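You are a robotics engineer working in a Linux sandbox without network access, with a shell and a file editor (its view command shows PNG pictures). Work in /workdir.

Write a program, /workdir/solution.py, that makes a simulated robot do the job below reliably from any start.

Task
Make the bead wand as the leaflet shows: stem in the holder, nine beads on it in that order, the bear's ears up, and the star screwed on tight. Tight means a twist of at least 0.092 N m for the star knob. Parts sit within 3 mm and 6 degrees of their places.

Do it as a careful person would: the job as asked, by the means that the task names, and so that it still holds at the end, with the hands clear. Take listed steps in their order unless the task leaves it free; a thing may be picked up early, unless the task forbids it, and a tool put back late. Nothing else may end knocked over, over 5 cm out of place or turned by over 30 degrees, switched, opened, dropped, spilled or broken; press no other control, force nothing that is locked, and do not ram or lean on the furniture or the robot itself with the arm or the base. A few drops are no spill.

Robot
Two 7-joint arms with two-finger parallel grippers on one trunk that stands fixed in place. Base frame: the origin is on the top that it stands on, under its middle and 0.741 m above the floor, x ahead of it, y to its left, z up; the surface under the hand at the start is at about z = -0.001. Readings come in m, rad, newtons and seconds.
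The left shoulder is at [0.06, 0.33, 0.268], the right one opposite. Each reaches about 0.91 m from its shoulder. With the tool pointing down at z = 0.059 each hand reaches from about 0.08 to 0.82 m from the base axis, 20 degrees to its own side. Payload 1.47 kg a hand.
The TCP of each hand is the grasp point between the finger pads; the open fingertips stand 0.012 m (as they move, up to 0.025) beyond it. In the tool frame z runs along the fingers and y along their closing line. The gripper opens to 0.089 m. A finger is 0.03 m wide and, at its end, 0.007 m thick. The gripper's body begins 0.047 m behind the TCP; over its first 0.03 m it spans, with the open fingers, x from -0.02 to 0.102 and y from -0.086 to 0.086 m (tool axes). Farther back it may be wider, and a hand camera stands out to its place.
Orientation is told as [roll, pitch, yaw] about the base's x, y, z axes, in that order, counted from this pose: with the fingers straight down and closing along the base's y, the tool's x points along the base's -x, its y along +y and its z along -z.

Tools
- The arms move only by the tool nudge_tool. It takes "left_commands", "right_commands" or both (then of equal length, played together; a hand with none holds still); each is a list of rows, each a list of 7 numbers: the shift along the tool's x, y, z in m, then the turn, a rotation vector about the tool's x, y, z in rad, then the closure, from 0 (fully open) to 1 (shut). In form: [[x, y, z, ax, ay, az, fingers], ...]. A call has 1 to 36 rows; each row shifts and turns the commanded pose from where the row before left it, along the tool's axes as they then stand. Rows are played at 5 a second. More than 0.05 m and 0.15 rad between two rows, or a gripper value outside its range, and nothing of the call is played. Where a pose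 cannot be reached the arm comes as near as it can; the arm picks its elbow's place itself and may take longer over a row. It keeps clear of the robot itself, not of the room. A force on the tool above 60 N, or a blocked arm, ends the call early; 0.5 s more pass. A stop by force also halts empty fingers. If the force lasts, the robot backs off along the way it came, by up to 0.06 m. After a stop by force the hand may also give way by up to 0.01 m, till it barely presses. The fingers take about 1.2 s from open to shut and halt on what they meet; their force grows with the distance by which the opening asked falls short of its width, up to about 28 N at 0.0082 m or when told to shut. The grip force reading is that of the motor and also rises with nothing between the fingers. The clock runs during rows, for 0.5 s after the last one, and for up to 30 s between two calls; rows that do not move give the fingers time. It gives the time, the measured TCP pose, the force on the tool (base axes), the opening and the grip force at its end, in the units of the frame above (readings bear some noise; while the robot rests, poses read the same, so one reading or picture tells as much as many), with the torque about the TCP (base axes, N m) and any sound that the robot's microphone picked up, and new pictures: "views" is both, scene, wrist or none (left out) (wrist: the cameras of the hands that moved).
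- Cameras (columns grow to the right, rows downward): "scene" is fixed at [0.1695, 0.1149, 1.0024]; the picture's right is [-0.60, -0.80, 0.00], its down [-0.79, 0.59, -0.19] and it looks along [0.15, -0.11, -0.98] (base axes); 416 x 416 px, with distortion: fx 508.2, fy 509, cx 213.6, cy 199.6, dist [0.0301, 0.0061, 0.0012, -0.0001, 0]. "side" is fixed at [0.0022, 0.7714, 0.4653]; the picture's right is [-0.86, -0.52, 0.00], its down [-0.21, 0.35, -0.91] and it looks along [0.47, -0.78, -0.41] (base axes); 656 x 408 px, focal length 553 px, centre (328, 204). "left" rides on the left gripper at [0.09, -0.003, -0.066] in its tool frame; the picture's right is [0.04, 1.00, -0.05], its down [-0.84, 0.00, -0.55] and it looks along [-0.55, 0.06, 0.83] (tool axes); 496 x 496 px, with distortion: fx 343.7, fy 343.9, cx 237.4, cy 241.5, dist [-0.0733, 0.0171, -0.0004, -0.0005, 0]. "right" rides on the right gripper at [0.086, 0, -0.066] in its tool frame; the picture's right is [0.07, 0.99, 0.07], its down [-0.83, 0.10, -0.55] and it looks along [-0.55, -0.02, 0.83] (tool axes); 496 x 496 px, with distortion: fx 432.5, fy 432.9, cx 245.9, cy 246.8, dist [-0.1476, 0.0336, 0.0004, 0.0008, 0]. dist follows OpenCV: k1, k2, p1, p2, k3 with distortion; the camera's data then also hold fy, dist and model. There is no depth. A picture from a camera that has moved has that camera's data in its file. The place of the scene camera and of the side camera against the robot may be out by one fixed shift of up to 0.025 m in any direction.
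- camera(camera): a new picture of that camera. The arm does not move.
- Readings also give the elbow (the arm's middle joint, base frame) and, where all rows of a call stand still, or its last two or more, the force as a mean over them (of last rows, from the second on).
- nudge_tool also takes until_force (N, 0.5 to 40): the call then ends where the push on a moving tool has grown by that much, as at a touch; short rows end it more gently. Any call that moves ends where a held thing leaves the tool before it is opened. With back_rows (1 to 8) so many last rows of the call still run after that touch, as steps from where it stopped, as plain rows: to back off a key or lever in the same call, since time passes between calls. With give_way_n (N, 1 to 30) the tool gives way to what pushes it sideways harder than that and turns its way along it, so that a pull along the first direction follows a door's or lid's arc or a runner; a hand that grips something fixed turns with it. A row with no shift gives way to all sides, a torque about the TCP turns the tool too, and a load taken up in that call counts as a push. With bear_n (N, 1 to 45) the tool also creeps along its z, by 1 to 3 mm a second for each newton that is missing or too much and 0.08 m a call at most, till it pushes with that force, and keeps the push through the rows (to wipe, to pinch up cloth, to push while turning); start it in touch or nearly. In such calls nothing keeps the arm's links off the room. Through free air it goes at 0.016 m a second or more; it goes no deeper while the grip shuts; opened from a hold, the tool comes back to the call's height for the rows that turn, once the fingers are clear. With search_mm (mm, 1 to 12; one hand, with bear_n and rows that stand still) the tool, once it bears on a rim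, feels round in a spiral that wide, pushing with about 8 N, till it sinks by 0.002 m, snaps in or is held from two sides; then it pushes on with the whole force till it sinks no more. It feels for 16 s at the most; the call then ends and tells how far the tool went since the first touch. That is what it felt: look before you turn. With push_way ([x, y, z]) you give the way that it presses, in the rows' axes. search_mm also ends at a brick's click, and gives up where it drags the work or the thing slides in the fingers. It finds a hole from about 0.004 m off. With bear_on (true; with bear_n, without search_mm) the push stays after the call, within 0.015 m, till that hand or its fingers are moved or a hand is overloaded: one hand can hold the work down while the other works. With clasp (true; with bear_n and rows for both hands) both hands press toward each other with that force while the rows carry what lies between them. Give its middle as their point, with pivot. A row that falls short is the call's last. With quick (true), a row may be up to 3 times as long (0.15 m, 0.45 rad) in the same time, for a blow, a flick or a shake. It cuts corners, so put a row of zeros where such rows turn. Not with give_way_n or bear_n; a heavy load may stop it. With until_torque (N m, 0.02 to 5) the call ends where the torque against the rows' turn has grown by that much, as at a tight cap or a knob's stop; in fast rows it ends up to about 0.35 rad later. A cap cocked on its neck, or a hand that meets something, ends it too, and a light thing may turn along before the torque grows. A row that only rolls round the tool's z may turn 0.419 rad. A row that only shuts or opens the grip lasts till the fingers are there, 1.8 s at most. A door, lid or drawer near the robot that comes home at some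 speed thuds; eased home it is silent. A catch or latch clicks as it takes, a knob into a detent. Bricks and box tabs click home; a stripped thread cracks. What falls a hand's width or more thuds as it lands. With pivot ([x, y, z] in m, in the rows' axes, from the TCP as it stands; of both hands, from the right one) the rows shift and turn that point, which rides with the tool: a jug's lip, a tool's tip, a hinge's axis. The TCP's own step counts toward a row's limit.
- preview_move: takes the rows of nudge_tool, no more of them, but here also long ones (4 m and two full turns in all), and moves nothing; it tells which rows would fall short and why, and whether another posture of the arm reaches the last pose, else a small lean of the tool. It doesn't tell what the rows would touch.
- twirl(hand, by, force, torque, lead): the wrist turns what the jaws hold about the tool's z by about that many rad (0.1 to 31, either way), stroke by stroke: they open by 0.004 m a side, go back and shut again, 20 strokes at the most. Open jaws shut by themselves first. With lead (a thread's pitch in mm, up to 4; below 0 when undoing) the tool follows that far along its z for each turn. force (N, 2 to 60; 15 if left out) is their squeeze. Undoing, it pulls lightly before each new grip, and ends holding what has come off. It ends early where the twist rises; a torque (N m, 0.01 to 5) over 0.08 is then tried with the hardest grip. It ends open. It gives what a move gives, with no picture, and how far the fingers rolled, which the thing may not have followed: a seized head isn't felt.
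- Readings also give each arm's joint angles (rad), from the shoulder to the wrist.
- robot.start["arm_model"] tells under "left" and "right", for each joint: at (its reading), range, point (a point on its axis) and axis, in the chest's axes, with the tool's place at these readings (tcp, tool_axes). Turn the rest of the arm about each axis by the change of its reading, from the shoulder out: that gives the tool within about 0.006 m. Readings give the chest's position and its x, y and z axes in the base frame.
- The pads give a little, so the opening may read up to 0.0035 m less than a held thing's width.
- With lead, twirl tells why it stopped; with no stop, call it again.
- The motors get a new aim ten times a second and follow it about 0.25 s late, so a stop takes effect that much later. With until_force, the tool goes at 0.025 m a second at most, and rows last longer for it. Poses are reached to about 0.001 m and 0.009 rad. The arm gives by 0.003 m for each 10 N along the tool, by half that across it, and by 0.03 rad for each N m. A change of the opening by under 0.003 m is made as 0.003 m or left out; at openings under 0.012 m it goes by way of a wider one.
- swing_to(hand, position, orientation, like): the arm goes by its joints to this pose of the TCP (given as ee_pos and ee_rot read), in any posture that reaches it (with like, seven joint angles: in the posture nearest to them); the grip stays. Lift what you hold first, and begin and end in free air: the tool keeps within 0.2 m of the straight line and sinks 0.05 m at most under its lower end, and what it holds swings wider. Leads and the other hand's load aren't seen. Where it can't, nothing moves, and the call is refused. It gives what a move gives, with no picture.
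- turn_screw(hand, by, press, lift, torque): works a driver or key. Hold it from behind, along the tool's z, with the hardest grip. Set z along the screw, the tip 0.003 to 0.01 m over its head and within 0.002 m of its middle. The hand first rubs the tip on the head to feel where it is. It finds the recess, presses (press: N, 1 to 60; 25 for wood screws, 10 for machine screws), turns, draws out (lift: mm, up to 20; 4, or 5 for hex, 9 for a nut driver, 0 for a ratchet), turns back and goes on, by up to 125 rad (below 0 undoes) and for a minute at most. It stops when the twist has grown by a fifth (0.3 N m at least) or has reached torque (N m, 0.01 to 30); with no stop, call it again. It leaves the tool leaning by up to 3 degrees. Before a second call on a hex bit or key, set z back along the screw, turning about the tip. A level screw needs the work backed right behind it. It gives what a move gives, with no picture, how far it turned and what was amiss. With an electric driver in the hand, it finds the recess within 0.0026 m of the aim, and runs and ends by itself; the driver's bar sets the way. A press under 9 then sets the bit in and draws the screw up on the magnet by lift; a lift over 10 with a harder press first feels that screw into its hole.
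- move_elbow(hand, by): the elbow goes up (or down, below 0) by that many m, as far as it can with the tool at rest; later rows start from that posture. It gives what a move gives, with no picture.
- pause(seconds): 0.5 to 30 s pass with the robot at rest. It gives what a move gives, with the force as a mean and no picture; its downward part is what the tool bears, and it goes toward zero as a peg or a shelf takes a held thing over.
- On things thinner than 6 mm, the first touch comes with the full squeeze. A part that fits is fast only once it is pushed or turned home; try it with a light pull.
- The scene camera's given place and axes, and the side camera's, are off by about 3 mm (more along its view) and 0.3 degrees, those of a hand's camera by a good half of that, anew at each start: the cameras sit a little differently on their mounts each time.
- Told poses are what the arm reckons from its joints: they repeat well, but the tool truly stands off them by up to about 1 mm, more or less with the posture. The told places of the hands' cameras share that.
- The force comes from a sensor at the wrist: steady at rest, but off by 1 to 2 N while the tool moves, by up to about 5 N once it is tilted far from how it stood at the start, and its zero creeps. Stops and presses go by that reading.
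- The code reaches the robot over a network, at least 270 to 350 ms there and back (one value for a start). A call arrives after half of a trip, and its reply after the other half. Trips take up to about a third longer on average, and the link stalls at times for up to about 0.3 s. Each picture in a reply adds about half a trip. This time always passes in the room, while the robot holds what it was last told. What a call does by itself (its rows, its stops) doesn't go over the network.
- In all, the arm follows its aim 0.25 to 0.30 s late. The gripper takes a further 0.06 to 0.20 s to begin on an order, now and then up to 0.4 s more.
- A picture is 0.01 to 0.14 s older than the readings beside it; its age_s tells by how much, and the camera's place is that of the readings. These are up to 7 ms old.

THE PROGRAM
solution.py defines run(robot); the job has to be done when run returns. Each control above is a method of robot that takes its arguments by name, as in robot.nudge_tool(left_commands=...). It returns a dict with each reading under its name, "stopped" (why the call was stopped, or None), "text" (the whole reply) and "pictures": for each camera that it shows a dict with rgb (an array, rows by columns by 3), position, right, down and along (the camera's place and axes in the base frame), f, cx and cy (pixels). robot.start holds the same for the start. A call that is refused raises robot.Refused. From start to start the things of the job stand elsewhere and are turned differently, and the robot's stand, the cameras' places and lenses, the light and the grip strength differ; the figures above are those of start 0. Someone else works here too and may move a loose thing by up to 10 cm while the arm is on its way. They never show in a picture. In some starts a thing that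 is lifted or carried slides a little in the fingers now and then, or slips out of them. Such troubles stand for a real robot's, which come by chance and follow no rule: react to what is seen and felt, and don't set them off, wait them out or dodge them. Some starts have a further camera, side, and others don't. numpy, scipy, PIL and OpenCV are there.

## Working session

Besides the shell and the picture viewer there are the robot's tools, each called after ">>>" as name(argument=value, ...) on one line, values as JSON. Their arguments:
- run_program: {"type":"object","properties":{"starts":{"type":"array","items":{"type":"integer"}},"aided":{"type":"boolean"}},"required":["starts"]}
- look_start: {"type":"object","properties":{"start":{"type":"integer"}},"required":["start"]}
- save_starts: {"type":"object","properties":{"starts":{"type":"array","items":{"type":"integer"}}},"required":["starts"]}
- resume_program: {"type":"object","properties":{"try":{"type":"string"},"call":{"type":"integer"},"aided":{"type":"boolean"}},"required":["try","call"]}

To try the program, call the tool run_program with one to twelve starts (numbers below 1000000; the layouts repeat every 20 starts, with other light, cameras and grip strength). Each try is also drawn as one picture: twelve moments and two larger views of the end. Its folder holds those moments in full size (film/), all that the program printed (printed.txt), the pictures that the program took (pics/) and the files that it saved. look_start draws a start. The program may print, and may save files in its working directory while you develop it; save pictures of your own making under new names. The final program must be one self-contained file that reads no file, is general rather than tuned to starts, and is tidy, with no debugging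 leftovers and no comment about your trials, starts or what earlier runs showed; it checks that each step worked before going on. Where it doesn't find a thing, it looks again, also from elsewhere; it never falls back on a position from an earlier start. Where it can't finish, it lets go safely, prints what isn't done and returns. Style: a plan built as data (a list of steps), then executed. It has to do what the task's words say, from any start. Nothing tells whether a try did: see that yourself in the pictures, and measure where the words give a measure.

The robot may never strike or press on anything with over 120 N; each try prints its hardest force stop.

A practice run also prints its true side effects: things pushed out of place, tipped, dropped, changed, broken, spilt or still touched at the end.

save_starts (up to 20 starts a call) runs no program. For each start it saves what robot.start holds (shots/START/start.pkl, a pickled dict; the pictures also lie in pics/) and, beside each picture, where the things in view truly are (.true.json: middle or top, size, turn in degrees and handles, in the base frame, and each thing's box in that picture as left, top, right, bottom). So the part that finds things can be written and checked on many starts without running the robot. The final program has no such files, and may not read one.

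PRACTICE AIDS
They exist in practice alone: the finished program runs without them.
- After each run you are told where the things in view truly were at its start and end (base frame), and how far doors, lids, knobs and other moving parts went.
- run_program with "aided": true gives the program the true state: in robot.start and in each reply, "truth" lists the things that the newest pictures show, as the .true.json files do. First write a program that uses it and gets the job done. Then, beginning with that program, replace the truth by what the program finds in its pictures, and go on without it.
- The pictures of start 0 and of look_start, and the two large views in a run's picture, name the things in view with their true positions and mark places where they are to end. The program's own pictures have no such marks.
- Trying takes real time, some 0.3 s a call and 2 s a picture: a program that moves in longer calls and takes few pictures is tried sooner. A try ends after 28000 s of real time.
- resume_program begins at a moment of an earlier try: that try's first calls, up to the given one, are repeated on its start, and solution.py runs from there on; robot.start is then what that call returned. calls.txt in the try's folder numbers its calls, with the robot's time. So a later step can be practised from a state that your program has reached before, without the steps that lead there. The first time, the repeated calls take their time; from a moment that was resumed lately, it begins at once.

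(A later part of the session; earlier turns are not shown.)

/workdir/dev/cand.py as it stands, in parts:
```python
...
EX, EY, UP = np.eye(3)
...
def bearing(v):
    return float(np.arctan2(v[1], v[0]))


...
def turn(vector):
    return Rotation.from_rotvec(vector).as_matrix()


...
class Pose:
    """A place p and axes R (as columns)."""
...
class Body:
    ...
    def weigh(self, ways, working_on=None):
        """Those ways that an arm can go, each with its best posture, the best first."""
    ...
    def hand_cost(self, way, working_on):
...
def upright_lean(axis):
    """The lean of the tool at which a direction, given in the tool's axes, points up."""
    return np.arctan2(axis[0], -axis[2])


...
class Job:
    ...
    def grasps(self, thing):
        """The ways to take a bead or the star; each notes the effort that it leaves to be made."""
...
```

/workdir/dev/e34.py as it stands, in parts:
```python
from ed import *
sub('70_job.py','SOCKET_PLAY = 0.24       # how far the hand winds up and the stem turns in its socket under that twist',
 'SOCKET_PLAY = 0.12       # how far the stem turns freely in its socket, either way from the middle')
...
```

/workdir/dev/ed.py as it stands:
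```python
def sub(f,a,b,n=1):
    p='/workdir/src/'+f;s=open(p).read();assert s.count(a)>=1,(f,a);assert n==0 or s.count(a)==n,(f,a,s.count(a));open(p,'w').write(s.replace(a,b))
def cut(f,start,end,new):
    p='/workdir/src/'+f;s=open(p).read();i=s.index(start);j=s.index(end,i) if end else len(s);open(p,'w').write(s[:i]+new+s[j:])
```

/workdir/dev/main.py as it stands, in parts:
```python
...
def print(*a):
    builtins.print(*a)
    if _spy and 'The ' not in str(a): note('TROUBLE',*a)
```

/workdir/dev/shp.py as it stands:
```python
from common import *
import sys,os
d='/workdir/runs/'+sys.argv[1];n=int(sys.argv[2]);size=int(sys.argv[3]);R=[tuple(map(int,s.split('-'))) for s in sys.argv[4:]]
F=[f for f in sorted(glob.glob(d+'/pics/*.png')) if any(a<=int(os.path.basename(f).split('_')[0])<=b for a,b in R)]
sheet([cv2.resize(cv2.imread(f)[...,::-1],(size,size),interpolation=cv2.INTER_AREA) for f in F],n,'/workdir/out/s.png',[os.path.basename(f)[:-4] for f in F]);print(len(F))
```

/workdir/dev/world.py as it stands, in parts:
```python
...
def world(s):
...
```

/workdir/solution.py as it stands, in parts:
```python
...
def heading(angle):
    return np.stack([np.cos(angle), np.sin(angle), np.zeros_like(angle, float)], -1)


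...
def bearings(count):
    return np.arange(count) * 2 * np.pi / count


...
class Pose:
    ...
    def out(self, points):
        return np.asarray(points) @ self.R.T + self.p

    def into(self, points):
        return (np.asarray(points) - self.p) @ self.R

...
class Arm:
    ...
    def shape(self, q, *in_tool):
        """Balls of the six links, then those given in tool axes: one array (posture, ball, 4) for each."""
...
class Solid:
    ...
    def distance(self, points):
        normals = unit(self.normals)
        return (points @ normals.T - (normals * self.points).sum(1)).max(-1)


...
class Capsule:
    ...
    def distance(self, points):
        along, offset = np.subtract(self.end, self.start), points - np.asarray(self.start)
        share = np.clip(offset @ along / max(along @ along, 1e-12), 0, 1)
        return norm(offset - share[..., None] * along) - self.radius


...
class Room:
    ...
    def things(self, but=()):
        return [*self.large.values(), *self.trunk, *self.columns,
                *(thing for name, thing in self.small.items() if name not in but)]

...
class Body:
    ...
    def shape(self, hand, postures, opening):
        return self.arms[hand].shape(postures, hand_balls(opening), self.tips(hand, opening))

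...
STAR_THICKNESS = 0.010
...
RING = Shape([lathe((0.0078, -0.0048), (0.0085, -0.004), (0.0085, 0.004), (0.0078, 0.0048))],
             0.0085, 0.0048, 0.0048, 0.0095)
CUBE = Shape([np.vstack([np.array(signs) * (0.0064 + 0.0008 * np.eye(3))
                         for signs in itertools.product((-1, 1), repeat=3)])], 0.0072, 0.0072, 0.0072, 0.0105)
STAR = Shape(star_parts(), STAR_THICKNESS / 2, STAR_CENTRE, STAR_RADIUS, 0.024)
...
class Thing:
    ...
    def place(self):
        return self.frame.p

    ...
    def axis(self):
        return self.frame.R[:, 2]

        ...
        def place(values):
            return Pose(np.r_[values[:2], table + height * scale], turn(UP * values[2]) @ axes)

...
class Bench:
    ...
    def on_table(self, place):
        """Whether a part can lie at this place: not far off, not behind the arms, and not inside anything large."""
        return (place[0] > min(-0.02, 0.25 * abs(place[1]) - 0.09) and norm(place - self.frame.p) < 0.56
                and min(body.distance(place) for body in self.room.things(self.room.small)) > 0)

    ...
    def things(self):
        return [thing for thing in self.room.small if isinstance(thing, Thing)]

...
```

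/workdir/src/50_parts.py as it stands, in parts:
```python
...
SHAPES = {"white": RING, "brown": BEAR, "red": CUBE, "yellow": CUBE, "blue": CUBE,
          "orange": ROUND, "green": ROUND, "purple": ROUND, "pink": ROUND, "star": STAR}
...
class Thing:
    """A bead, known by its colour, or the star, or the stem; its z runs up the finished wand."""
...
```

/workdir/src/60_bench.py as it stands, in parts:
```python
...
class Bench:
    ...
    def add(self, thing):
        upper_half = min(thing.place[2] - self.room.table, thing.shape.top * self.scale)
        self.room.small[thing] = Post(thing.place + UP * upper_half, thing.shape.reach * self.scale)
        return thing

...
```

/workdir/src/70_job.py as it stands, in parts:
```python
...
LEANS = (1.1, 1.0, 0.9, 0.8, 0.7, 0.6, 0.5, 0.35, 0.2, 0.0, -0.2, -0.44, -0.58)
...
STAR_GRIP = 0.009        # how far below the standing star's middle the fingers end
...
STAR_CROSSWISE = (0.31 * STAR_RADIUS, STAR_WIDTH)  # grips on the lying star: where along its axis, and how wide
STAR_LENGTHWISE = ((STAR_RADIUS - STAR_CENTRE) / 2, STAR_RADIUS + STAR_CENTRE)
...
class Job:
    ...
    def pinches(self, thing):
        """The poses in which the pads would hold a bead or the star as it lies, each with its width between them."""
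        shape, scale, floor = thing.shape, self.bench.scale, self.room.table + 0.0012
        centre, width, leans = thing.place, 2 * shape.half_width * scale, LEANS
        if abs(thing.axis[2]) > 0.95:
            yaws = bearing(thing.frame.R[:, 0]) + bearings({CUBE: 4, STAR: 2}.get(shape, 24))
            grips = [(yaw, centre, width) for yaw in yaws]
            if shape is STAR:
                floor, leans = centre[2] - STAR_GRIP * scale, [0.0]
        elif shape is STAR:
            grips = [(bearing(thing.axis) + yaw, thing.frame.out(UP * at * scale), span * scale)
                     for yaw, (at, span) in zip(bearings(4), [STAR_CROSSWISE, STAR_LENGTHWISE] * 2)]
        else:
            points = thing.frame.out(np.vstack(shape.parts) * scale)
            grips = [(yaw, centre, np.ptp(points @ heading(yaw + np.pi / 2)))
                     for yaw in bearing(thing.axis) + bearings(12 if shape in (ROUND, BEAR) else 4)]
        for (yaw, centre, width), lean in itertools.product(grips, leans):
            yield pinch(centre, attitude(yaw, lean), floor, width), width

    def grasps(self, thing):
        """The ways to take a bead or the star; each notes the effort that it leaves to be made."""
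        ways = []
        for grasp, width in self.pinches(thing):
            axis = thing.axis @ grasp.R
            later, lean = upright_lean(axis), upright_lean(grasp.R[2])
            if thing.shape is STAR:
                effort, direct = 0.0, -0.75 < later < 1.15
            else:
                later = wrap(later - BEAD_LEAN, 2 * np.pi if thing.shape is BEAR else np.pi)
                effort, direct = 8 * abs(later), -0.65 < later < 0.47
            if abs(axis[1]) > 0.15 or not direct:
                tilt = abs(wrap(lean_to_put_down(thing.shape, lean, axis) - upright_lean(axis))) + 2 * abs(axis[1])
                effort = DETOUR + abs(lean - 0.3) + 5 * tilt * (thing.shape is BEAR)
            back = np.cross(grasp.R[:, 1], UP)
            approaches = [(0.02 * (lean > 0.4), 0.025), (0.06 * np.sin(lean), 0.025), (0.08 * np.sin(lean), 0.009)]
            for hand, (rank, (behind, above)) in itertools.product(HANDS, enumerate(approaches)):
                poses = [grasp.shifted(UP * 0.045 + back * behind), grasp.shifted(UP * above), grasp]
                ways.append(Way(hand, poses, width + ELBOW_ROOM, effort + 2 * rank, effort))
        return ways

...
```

```bash
cd /workdir/dev; ls ../runs/058_start223/pics | grep png | tail -18 | tr '\n' ' '; cat why.py; cat world.py | head -50; N=$(ls ../runs/058_start223/pics | grep png | tail -40 | head -1 | cut -c1-3); python shp.py 058_start223 4 320 $N-$((N+26))
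```

```text
296_left.png 300_right.png 302_right.png 306_left.png 308_left.png 312_right.png 315_left.png 317_left.png 319_left.png 321_left.png 323_left.png 327_right.png 329_right.png 333_left.png 335_left.png 338_left.png 342_left.png 345_left.png from world import *
import sys
J=world(int(sys.argv[1]));B=J.bench;b=J.body;R=J.room;t=[t for t in B.things if t.kind==sys.argv[2]][0]
print(B.frame.into(t.place),B.frame.into(np.r_[B.leaflet[:2],0]))
names={**R.large,**{(k if isinstance(k,str) else getattr(k,'kind','rest')):v for k,v in R.small.items() if k is not t}}
for w in J.grasps(t)[::4]:
    g=w.poses[-1];txt=''
    for pose in (w.poses[0],g):
      for bl in (hand_balls(w.opening),finger_balls(w.opening)):
        balls=np.column_stack([pose.out(bl[:,:3]),bl[:,3]])[None];d={k:Room.gap(balls,[v])[0] for k,v in names.items()};k=min(d,key=d.get);txt+=f' {k} {d[k]*1e3:.0f}'
    l=upright_lean(g.R[2])
    if np.abs(l-np.array([1.1,.8,.5,.2,0,-.2,-.58])).min()<.01: print(round(np.degrees(bearing(np.cross(g.R[:,1],UP)))),round(l,2),txt,round(b.hand_cost(w,[t]),1))
from common import *
exec(src())
import re
HOLD={}
for f in glob.glob('/workdir/runs/*/notes.txt'):
    m=re.search(r'find_holder (\[.*?\])',open(f).read())
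    if m: HOLD[int(f.split('_start')[1].split('/')[0])%20]=np.array(eval(m[1]))[:2]/1e3
def world(s):
    st=load(s);r=Replay(dict(start=st));J=Job(r);B=J.bench;T=truth(s)
    stem=[t for t in T if 'stem' in t['name']][0];B.scale=max(stem['size'])/.2
    table=stem['centre'][2]+.0004-REST_HEIGHT*B.scale
    _,stand=max((find_leaflet(Picture(d),-.005) for d in st['pictures'].values()),key=lambda f:f[0])
    lf=[t for t in T if 'leaflet' in t['name']][0];stand[2]=np.radians(lf['yaw']+90)
    stand[:2]+=(np.array(lf['centre'])-on_leaflet(stand,(0,LEAFLET_HEIGHT/2),table)-heading(stand[2])*.026)[:2]
    B.place_leaflet(stand);foot=np.r_[HOLD.get(s%20,B.frame.p[:2]),table];B.place_bench(foot,stand[2]);J.body.choose_rests()
    for h in HANDS: J.body.reading[h+'_joint angles']=J.body.rest[h]
    R=J.room;R.small['holder']=Post(foot+UP*HOLDER_HEIGHT*B.scale,BOSS_RADIUS*B.scale);R.small['flange']=Post(foot+UP*FLANGE_HEIGHT*B.scale,FLANGE_RADIUS*B.scale)
    f=lying(np.array(stem['centre']),stand[2]-np.pi/2);f=f.shifted(-f.R[:,2]*.1*B.scale);B.rest=f
    R.small.update({part:box(f,*np.multiply(part,B.scale)) for part in REST})
    B.tips=[foot+UP*(STEM_LENGTH+HOLDER_HEIGHT-SOCKET_DEPTH)*B.scale];R.small['rod']=Post(B.tip,.005);B.stack_up(B.tip-UP*.02,.0125)
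    for t in T:
        if 'bead' in t['name']:
            k=t['name'].split()[0].replace('bear','brown');B.add(Thing(k,Pose(np.r_[t['centre'][:2],table+SHAPES[k].foot*B.scale],turn(UP*np.radians(t['yaw']))),0))
        if 'star' in t['name']:
            f=lying(np.r_[t['centre'][:2],table+.0056*B.scale],np.radians(t['yaw']-90),-.05);B.add(Thing('star',f.shifted(level(f.R[:,2])*.004),0))
    return J
def one(s):
    J=world(s);out=[]
    for t in J.bench.things:
        if t.kind in('red','orange'): continue
        w=J.body.weigh(J.grasps(t),[t]);c=w[0].cost if w else np.inf
        if c%20>4 or (c>20 and t.kind!='star') or not w: out.append(f"{t.kind}{t.place[:2].round(3).tolist()} {c:.1f}/{len(w)}")
    return s,J.bench.frame.p.round(3),out
if __name__=='__main__':
    import multiprocessing as mp,sys
    with mp.Pool(2) as p:
        for r in p.map(one,[int(a) for a in sys.argv[1:]] or range(20)): print(*r)
7
```

View /workdir/out/s.png

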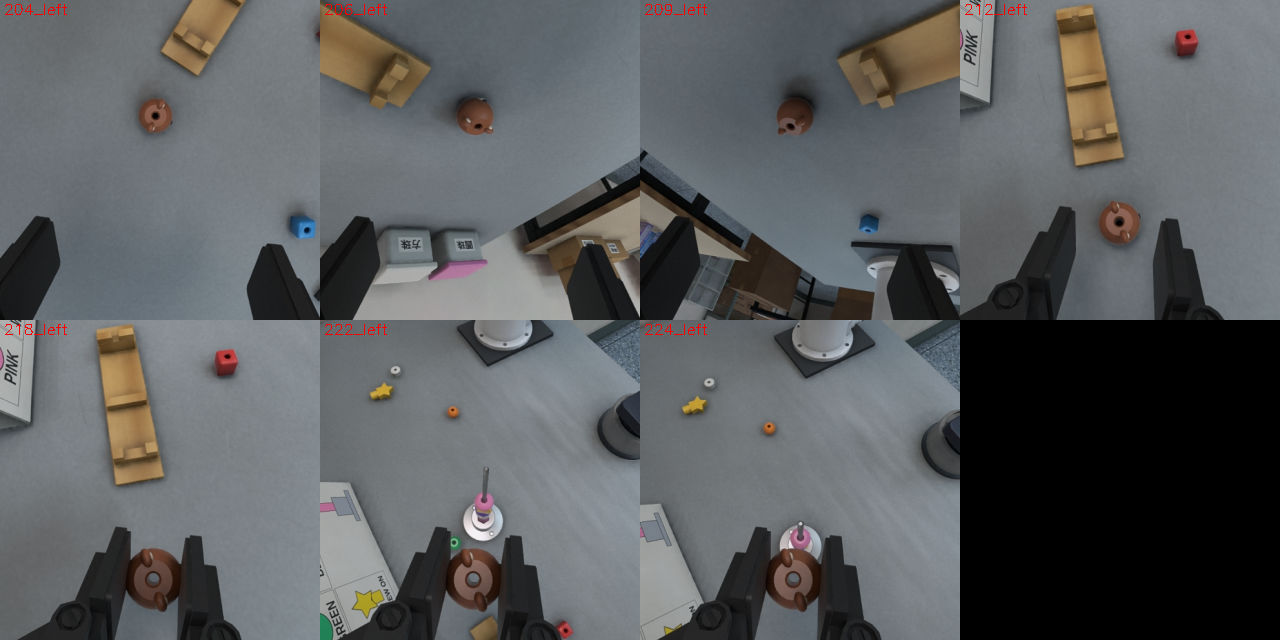

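```bash
cd /workdir/dev; python shp.py 058_start223 4 340 264-296 338-345
```

```text
11
```

View /workdir/out/s.png

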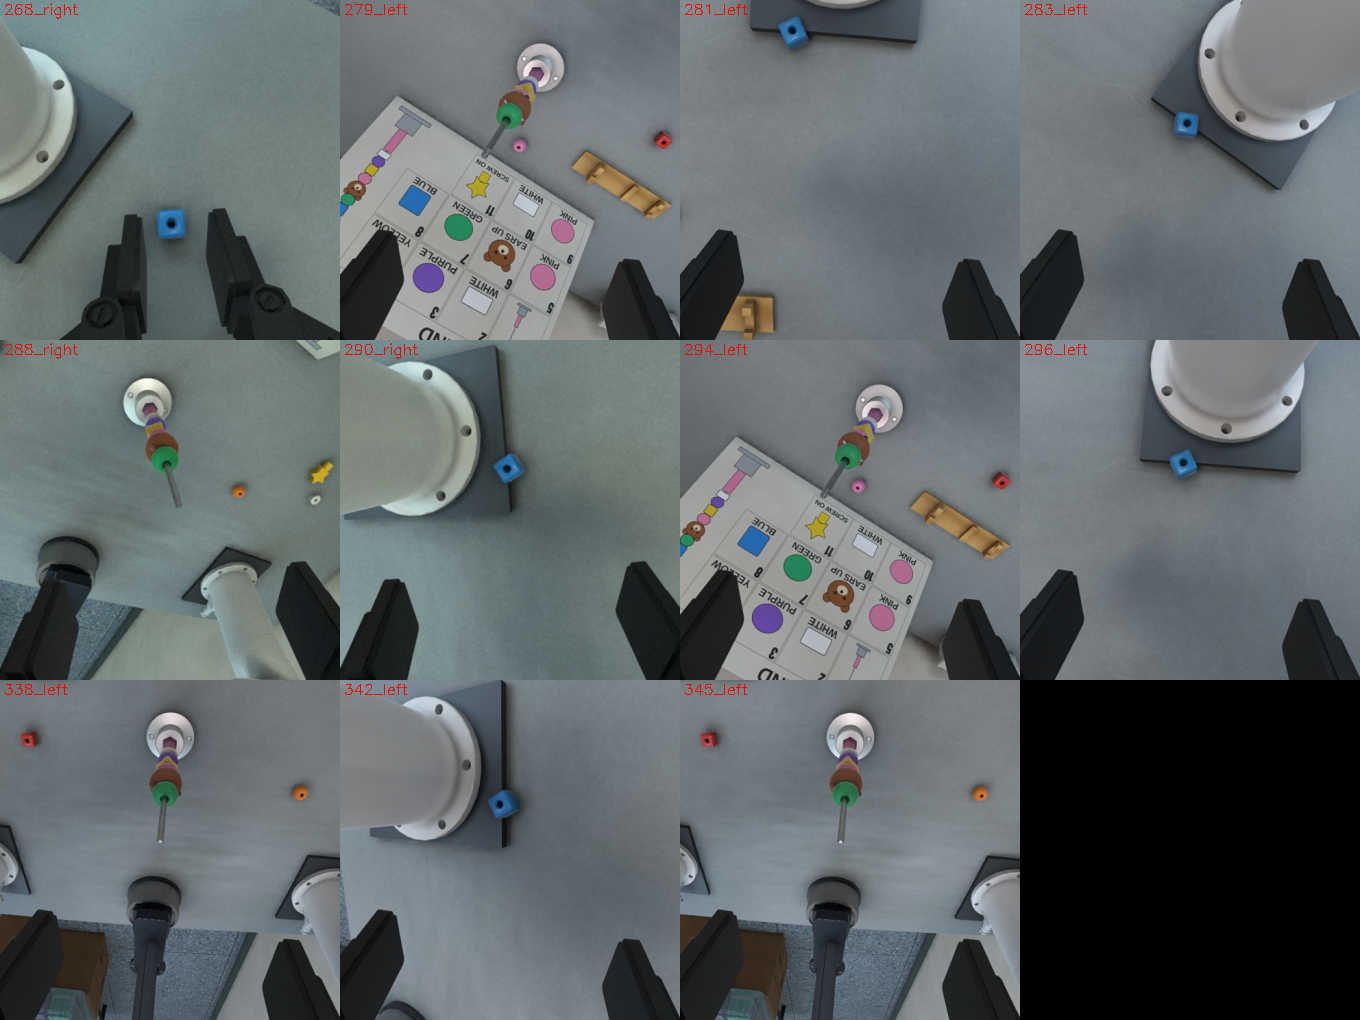

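```bash
cd /workdir/dev; sed -i "s/B.stack_up(B.tip-UP\*.02,.0125)/R.small['stack']=Post(B.tip-UP*.02,.0125)/" world.py; cat > t33.py <<'E'
from world import *
import time
J=world(3);B=J.bench;b=J.body
for t in B.things:
    if t.kind=='blue': del J.room.small[t]
for kind,yaws in (('blue',(28,43,58,73,88,13)),('green',(0,))):
  for yaw in yaws:
    t=B.add(Thing(kind,Pose(np.r_[0.143,0.299,J.room.table+SHAPES[kind].foot*B.scale],turn(UP*np.radians(yaw))),0))
    G=J.grasps(t);n=sum(np.isfinite(b.hand_cost(w,[t])) for w in G)
    t0=time.time();W=b.weigh(J.grasps(t),[t]);del J.room.small[t]
    print(kind,yaw,n,len(W),round(time.time()-t0,1),[(w.hand,round(w.cost,1),round(float(upright_lean(w.poses[-1].R[2])),2),round(float(np.degrees(bearing(np.cross(w.poses[-1].R[:,1],UP)))))) for w in W[:3]])
E
OMP_NUM_THREADS=1 python t33.py
```

```text
blue 28 0 0 0.4 []
blue 43 0 0 0.4 []
blue 58 6 5 0.8 [('right', np.float64(34.1), 0.8, -32), ('left', np.float64(34.6), 0.8, -32), ('right', np.float64(51.0), -0.44, 148)]
blue 73 12 10 0.9 [('right', np.float64(30.8), 0.8, -17), ('left', np.float64(31.2), 0.8, -17), ('right', np.float64(32.4), 0.9, -17)]
blue 88 0 0 0.5 []
blue 13 0 0 0.4 []
green 0 24 20 3.4 [('right', np.float64(31.5), 0.8, -15), ('left', np.float64(32.0), 0.8, -15), ('right', np.float64(32.6), 0.8, -30)]
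```

```bash
cd /workdir/dev; cat > e39.py <<'E'
from ed import *
cut('70_job.py','''        centre, width, leans = thing.place, 2 * shape.half_width * scale, LEANS
''','''        for (yaw, centre, width), lean in itertools.product(grips, leans):''',
'''        stands, leans = abs(thing.axis[2]) > 0.95, LEANS
        along = bearing(thing.frame.R[:, 0] if stands else thing.axis)
        if shape is not STAR:
            points = thing.frame.out(np.vstack(shape.parts) * scale)
            grips = [(yaw, thing.place, np.ptp(points @ heading(yaw + np.pi / 2)))
                     for yaw in along + bearings(24 if stands else 4 if shape is RING else 12)]
        elif stands:
            grips = [(yaw, thing.place, STAR_THICKNESS * scale) for yaw in along + bearings(2)]
            floor, leans = thing.place[2] - STAR_GRIP * scale, [0.0]
        else:
            grips = [(yaw, thing.frame.out(UP * at * scale), span * scale)
                     for yaw, (at, span) in zip(along + bearings(4), [STAR_CROSSWISE, STAR_LENGTHWISE] * 2)]
''')
sub('70_job.py','''            if abs(axis[1]) > 0.15 or not direct:
''','''            by_edges = thing.shape is CUBE and np.abs(grasp.R[:, 1] @ thing.frame.R).max() < 0.98
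            if abs(axis[1]) > 0.15 or by_edges or not direct:
''')
E
python e39.py; OMP_NUM_THREADS=1 python t33.py; cd ..; cat src/*.py > solution.py; diff dev/final_v7.py solution.py; cd dev; cat > t34.py <<'E'
from world import *
import sys,time,multiprocessing as mp
def one(s):
    J=world(s);B=J.bench;b=J.body;rng=np.random.default_rng(s);out=[];n=0
    for t0 in B.things:
        if t0.kind in('red','orange'): continue
        post=J.room.small.pop(t0)
        for _ in range(3):
            for _ in range(50):
                p=t0.place+heading(rng.uniform(0,7))*rng.uniform(.04,.1)
                if min(x.distance(p) for x in J.room.things())>t0.shape.reach*B.scale+0.003: break
            t=B.add(t0.at(Pose(p,turn(UP*rng.uniform(-.5,.5))@t0.frame.R)));n+=1
            W=b.weigh(J.grasps(t),[t]);del J.room.small[t]
            if not W or not B.on_table(p): out.append((t.kind,p[:2].round(3).tolist(),B.frame.into(p)[:2].round(3).tolist(),len(W),bool(B.on_table(p))))
        J.room.small[t0]=post
    print(s,n,out,flush=True)
if __name__=='__main__':
    with mp.Pool(2) as p: p.map(one,range(20),1)
E
OMP_NUM_THREADS=1 timeout 520 python t34.py
```

```text
blue 28 22 19 3.4 [('right', np.float64(47.4), -0.58, 163), ('left', np.float64(48.4), -0.58, 163), ('right', np.float64(50.2), 0.8, -17)]
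blue 43 20 17 3.4 [('right', np.float64(47.5), -0.58, 163), ('left', np.float64(48.4), -0.58, 163), ('right', np.float64(50.3), 0.8, -17)]
blue 58 18 15 3.6 [('right', np.float64(34.1), 0.8, -32), ('left', np.float64(34.6), 0.8, -32), ('right', np.float64(47.9), -0.58, 163)]
blue 73 20 17 3.7 [('right', np.float64(30.8), 0.8, -17), ('left', np.float64(31.3), 0.8, -17), ('right', np.float64(32.4), 0.9, -17)]
blue 88 22 19 3.4 [('right', np.float64(47.9), -0.58, 163), ('left', np.float64(48.9), -0.58, 163), ('right', np.float64(50.7), -0.44, 148)]
blue 13 24 21 3.4 [('right', np.float64(47.5), -0.58, 163), ('left', np.float64(48.5), -0.58, 163), ('right', np.float64(50.3), 0.8, -17)]
green 0 24 21 3.5 [('right', np.float64(31.5), 0.8, -15), ('left', np.float64(32.0), 0.8, -15), ('right', np.float64(32.6), 0.8, -30)]
1835,1844c1835,1837
<         centre, width, leans = thing.place, 2 * shape.half_width * scale, LEANS
<         if abs(thing.axis[2]) > 0.95:
<             yaws = bearing(thing.frame.R[:, 0]) + bearings({CUBE: 4, STAR: 2}.get(shape, 24))
<             grips = [(yaw, centre, width) for yaw in yaws]
<             if shape is STAR:
<                 floor, leans = centre[2] - STAR_GRIP * scale, [0.0]
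<         elif shape is STAR:
<             grips = [(bearing(thing.axis) + yaw, thing.frame.out(UP * at * scale), span * scale)
<                      for yaw, (at, span) in zip(bearings(4), [STAR_CROSSWISE, STAR_LENGTHWISE] * 2)]
<         else:
---
>         stands, leans = abs(thing.axis[2]) > 0.95, LEANS
>         along = bearing(thing.frame.R[:, 0] if stands else thing.axis)
>         if shape is not STAR:
1846,1847c1839,1846
<             grips = [(yaw, centre, np.ptp(points @ heading(yaw + np.pi / 2)))
<                      for yaw in bearing(thing.axis) + bearings(12 if shape in (ROUND, BEAR) else 4)]
---
>             grips = [(yaw, thing.place, np.ptp(points @ heading(yaw + np.pi / 2)))
>                      for yaw in along + bearings(24 if stands else 4 if shape is RING else 12)]
>         elif stands:
>             grips = [(yaw, thing.place, STAR_THICKNESS * scale) for yaw in along + bearings(2)]
>             floor, leans = thing.place[2] - STAR_GRIP * scale, [0.0]
>         else:
>             grips = [(yaw, thing.frame.out(UP * at * scale), span * scale)
>                      for yaw, (at, span) in zip(along + bearings(4), [STAR_CROSSWISE, STAR_LENGTHWISE] * 2)]
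1862c1861,1862
<             if abs(axis[1]) > 0.15 or not direct:
---
>             by_edges = thing.shape is CUBE and np.abs(grasp.R[:, 1] @ thing.frame.R).max() < 0.98
>             if abs(axis[1]) > 0.15 or by_edges or not direct:
0 30 [('pink', [0.535, -0.237], [0.209, -0.256], 0, True)]
1 30 []
2 30 [('star', [0.555, -0.177], [0.189, -0.247], 0, True)]
3 30 []
4 30 []
5 30 [('white', [0.144, -0.33], [-0.13, -0.365], 0, True)]
6 30 []
7 30 []
8 30 [('green', [0.126, 0.001], [-0.102, -0.008], 0, True), ('pink', [0.077, 0.02], [-0.148, 0.016], 0, True)]
9 30 []
10 30 []
11 30 []
12 30 []
13 30 [('pink', [0.58, 0.223], [0.206, 0.23], 0, True)]
14 30 []
15 30 []
16 30 []
17 30 []
19 30 []
18 30 []
```

```bash
cd /workdir; cat src/*.py > solution.py; cp solution.py dev/final_v8.py; python -c "import solution"; awk 'length>120' solution.py | wc -l; grep -n "half_width" solution.py | cut -c1-140
```

```text
0
873:    half_width: float
1204:    middle = pictures[0].on_plane(pictures[0].project(thing.place), UP * (table + 0.98 * shape.half_width * scale))
1227:                            for points in (ears, ring(0, sight, 0.6 * BEAR.half_width)))
1229:            stand_out = norm(np.cross(ears, sight)) > 1.09 * BEAR.half_width
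1680:        return shows_colour(self.look_at_wand(middle, 0.5), kind, middle, SHAPES[kind].half_width * self.scale)
```

>>> run_program(starts=[223])

```text
start 223: the program ran to its end; ended at 1160 s after 575 calls; force stops 0; side effects: none; picture: runs/059_start223/film.png
truly, at the start (base frame, m): wand stem middle [0.392, 0.171, 0.012], turned 3.0 degrees; white ring bead middle [0.259, 0.012, -0.002], turned -144.0 degrees; purple round bead middle [0.297, -0.112, 0.001], turned 134.0 degrees; yellow cube bead middle [0.29, -0.275, 0.001], turned 9.0 degrees; pink round bead middle [0.247, 0.084, 0.001], turned 6.0 degrees; bear head bead middle [0.379, 0.338, 0.004], turned -79.0 degrees; green round bead middle [0.37, 0.006, 0.001], turned -143.0 degrees; blue cube bead middle [0.209, 0.342, 0.001], turned 37.0 degrees; pink round bead middle [0.428, 0.037, 0.001], turned -151.0 degrees; white ring bead middle [0.309, -0.352, -0.002], turned -73.0 degrees; star knob middle [0.353, -0.317, -0.001], turned -95.0 degrees; wand leaflet middle [0.568, 0.026, 0.119], turned -89.0 degrees; red cube bead middle [0.296, 0.192, 0.001], turned -89.0 degrees; orange round bead middle [0.257, -0.2, 0.001], turned -104.0 degrees; white lidded tub middle [0.617, 0.421, 0.022], turned -78.0 degrees; pink lidded tub middle [0.602, 0.507, 0.022], turned -78.0 degrees
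truly, at the end (base frame, m): wand stem middle [0.314, -0.001, 0.116], turned -89.0 degrees; white ring bead middle [0.313, -0.001, 0.081], turned -148.0 degrees; purple round bead middle [0.314, -0.001, 0.095], turned 126.0 degrees; yellow cube bead middle [0.313, -0.001, 0.112], turned -69.0 degrees; pink round bead middle [0.314, -0.001, 0.129], turned 28.0 degrees; bear head bead middle [0.314, 0.0, 0.148], turned -171.0 degrees; green round bead middle [0.314, -0.001, 0.168], turned -178.0 degrees; blue cube bead middle [0.313, -0.001, 0.185], turned 88.0 degrees; pink round bead middle [0.313, -0.001, 0.201], turned 140.0 degrees; white ring bead middle [0.313, -0.001, 0.215], turned -116.0 degrees; star knob middle [0.314, -0.001, 0.245], turned -101.0 degrees; orange round bead middle [0.257, -0.2, 0.001], turned -104.0 degrees; red cube bead middle [0.296, 0.192, 0.001], turned -89.0 degrees
start the star on its thread: the star part has shifted in the fingers
start the star on its thread: the star part has shifted in the fingers
start the star on its thread: the star part has shifted in the fingers
start the star on its thread: the star part has shifted in the fingers
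The star is tightened with 0.140 N m.
The bead wand is finished.
```

```bash
cd /workdir && cmp solution.py dev/final_v8.py && cat src/*.py | cmp - solution.py && wc -l src/*.py && cat runs/059_start223/printed.txt && tail -40 runs/059_start223/calls.txt | cut -c1-150
```

```text
   127 src/10_base.py
   134 src/20_arm.py
   362 src/30_motion.py
   197 src/40_picture.py
   535 src/50_parts.py
   341 src/60_bench.py
   515 src/70_job.py
    77 src/80_plan.py
  2288 total
start the star on its thread: the star part has shifted in the fingers
start the star on its thread: the star part has shifted in the fingers
start the star on its thread: the star part has shifted in the fingers
start the star on its thread: the star part has shifted in the fingers
The star is tightened with 0.140 N m.
The bead wand is finished.
536 1085.2 s nudge_tool
537 1087.6 s nudge_tool
538 1088.7 s nudge_tool
539 1090.5 s nudge_tool
540 1094.6 s nudge_tool
541 1096.3 s nudge_tool
542 1098.7 s nudge_tool
543 1099.8 s nudge_tool
544 1101.7 s nudge_tool
545 1104.4 s nudge_tool
546 1106.1 s nudge_tool
547 1107.8 s nudge_tool
548 1110.0 s nudge_tool
549 1112.0 s swing_to
550 1112.3 s camera
551 1119.0 s swing_to
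552 1120.6 s nudge_tool
553 1127.5 s swing_to
554 1129.0 s nudge_tool
555 1130.0 s nudge_tool
556 1131.1 s nudge_tool
557 1132.2 s nudge_tool
558 1133.2 s nudge_tool
559 1135.1 s nudge_tool
560 1136.1 s nudge_tool
561 1137.2 s nudge_tool
562 1138.3 s nudge_tool
563 1139.3 s nudge_tool
564 1140.4 s nudge_tool
565 1141.5 s nudge_tool
566 1142.5 s nudge_tool
567 1143.6 s nudge_tool
568 1144.7 s nudge_tool
569 1145.7 s nudge_tool
570 1146.8 s nudge_tool
571 1147.8 s nudge_tool
572 1149.3 s nudge_tool
573 1151.2 s nudge_tool
574 1152.8 s nudge_tool
575 1159.4 s swing_to
```

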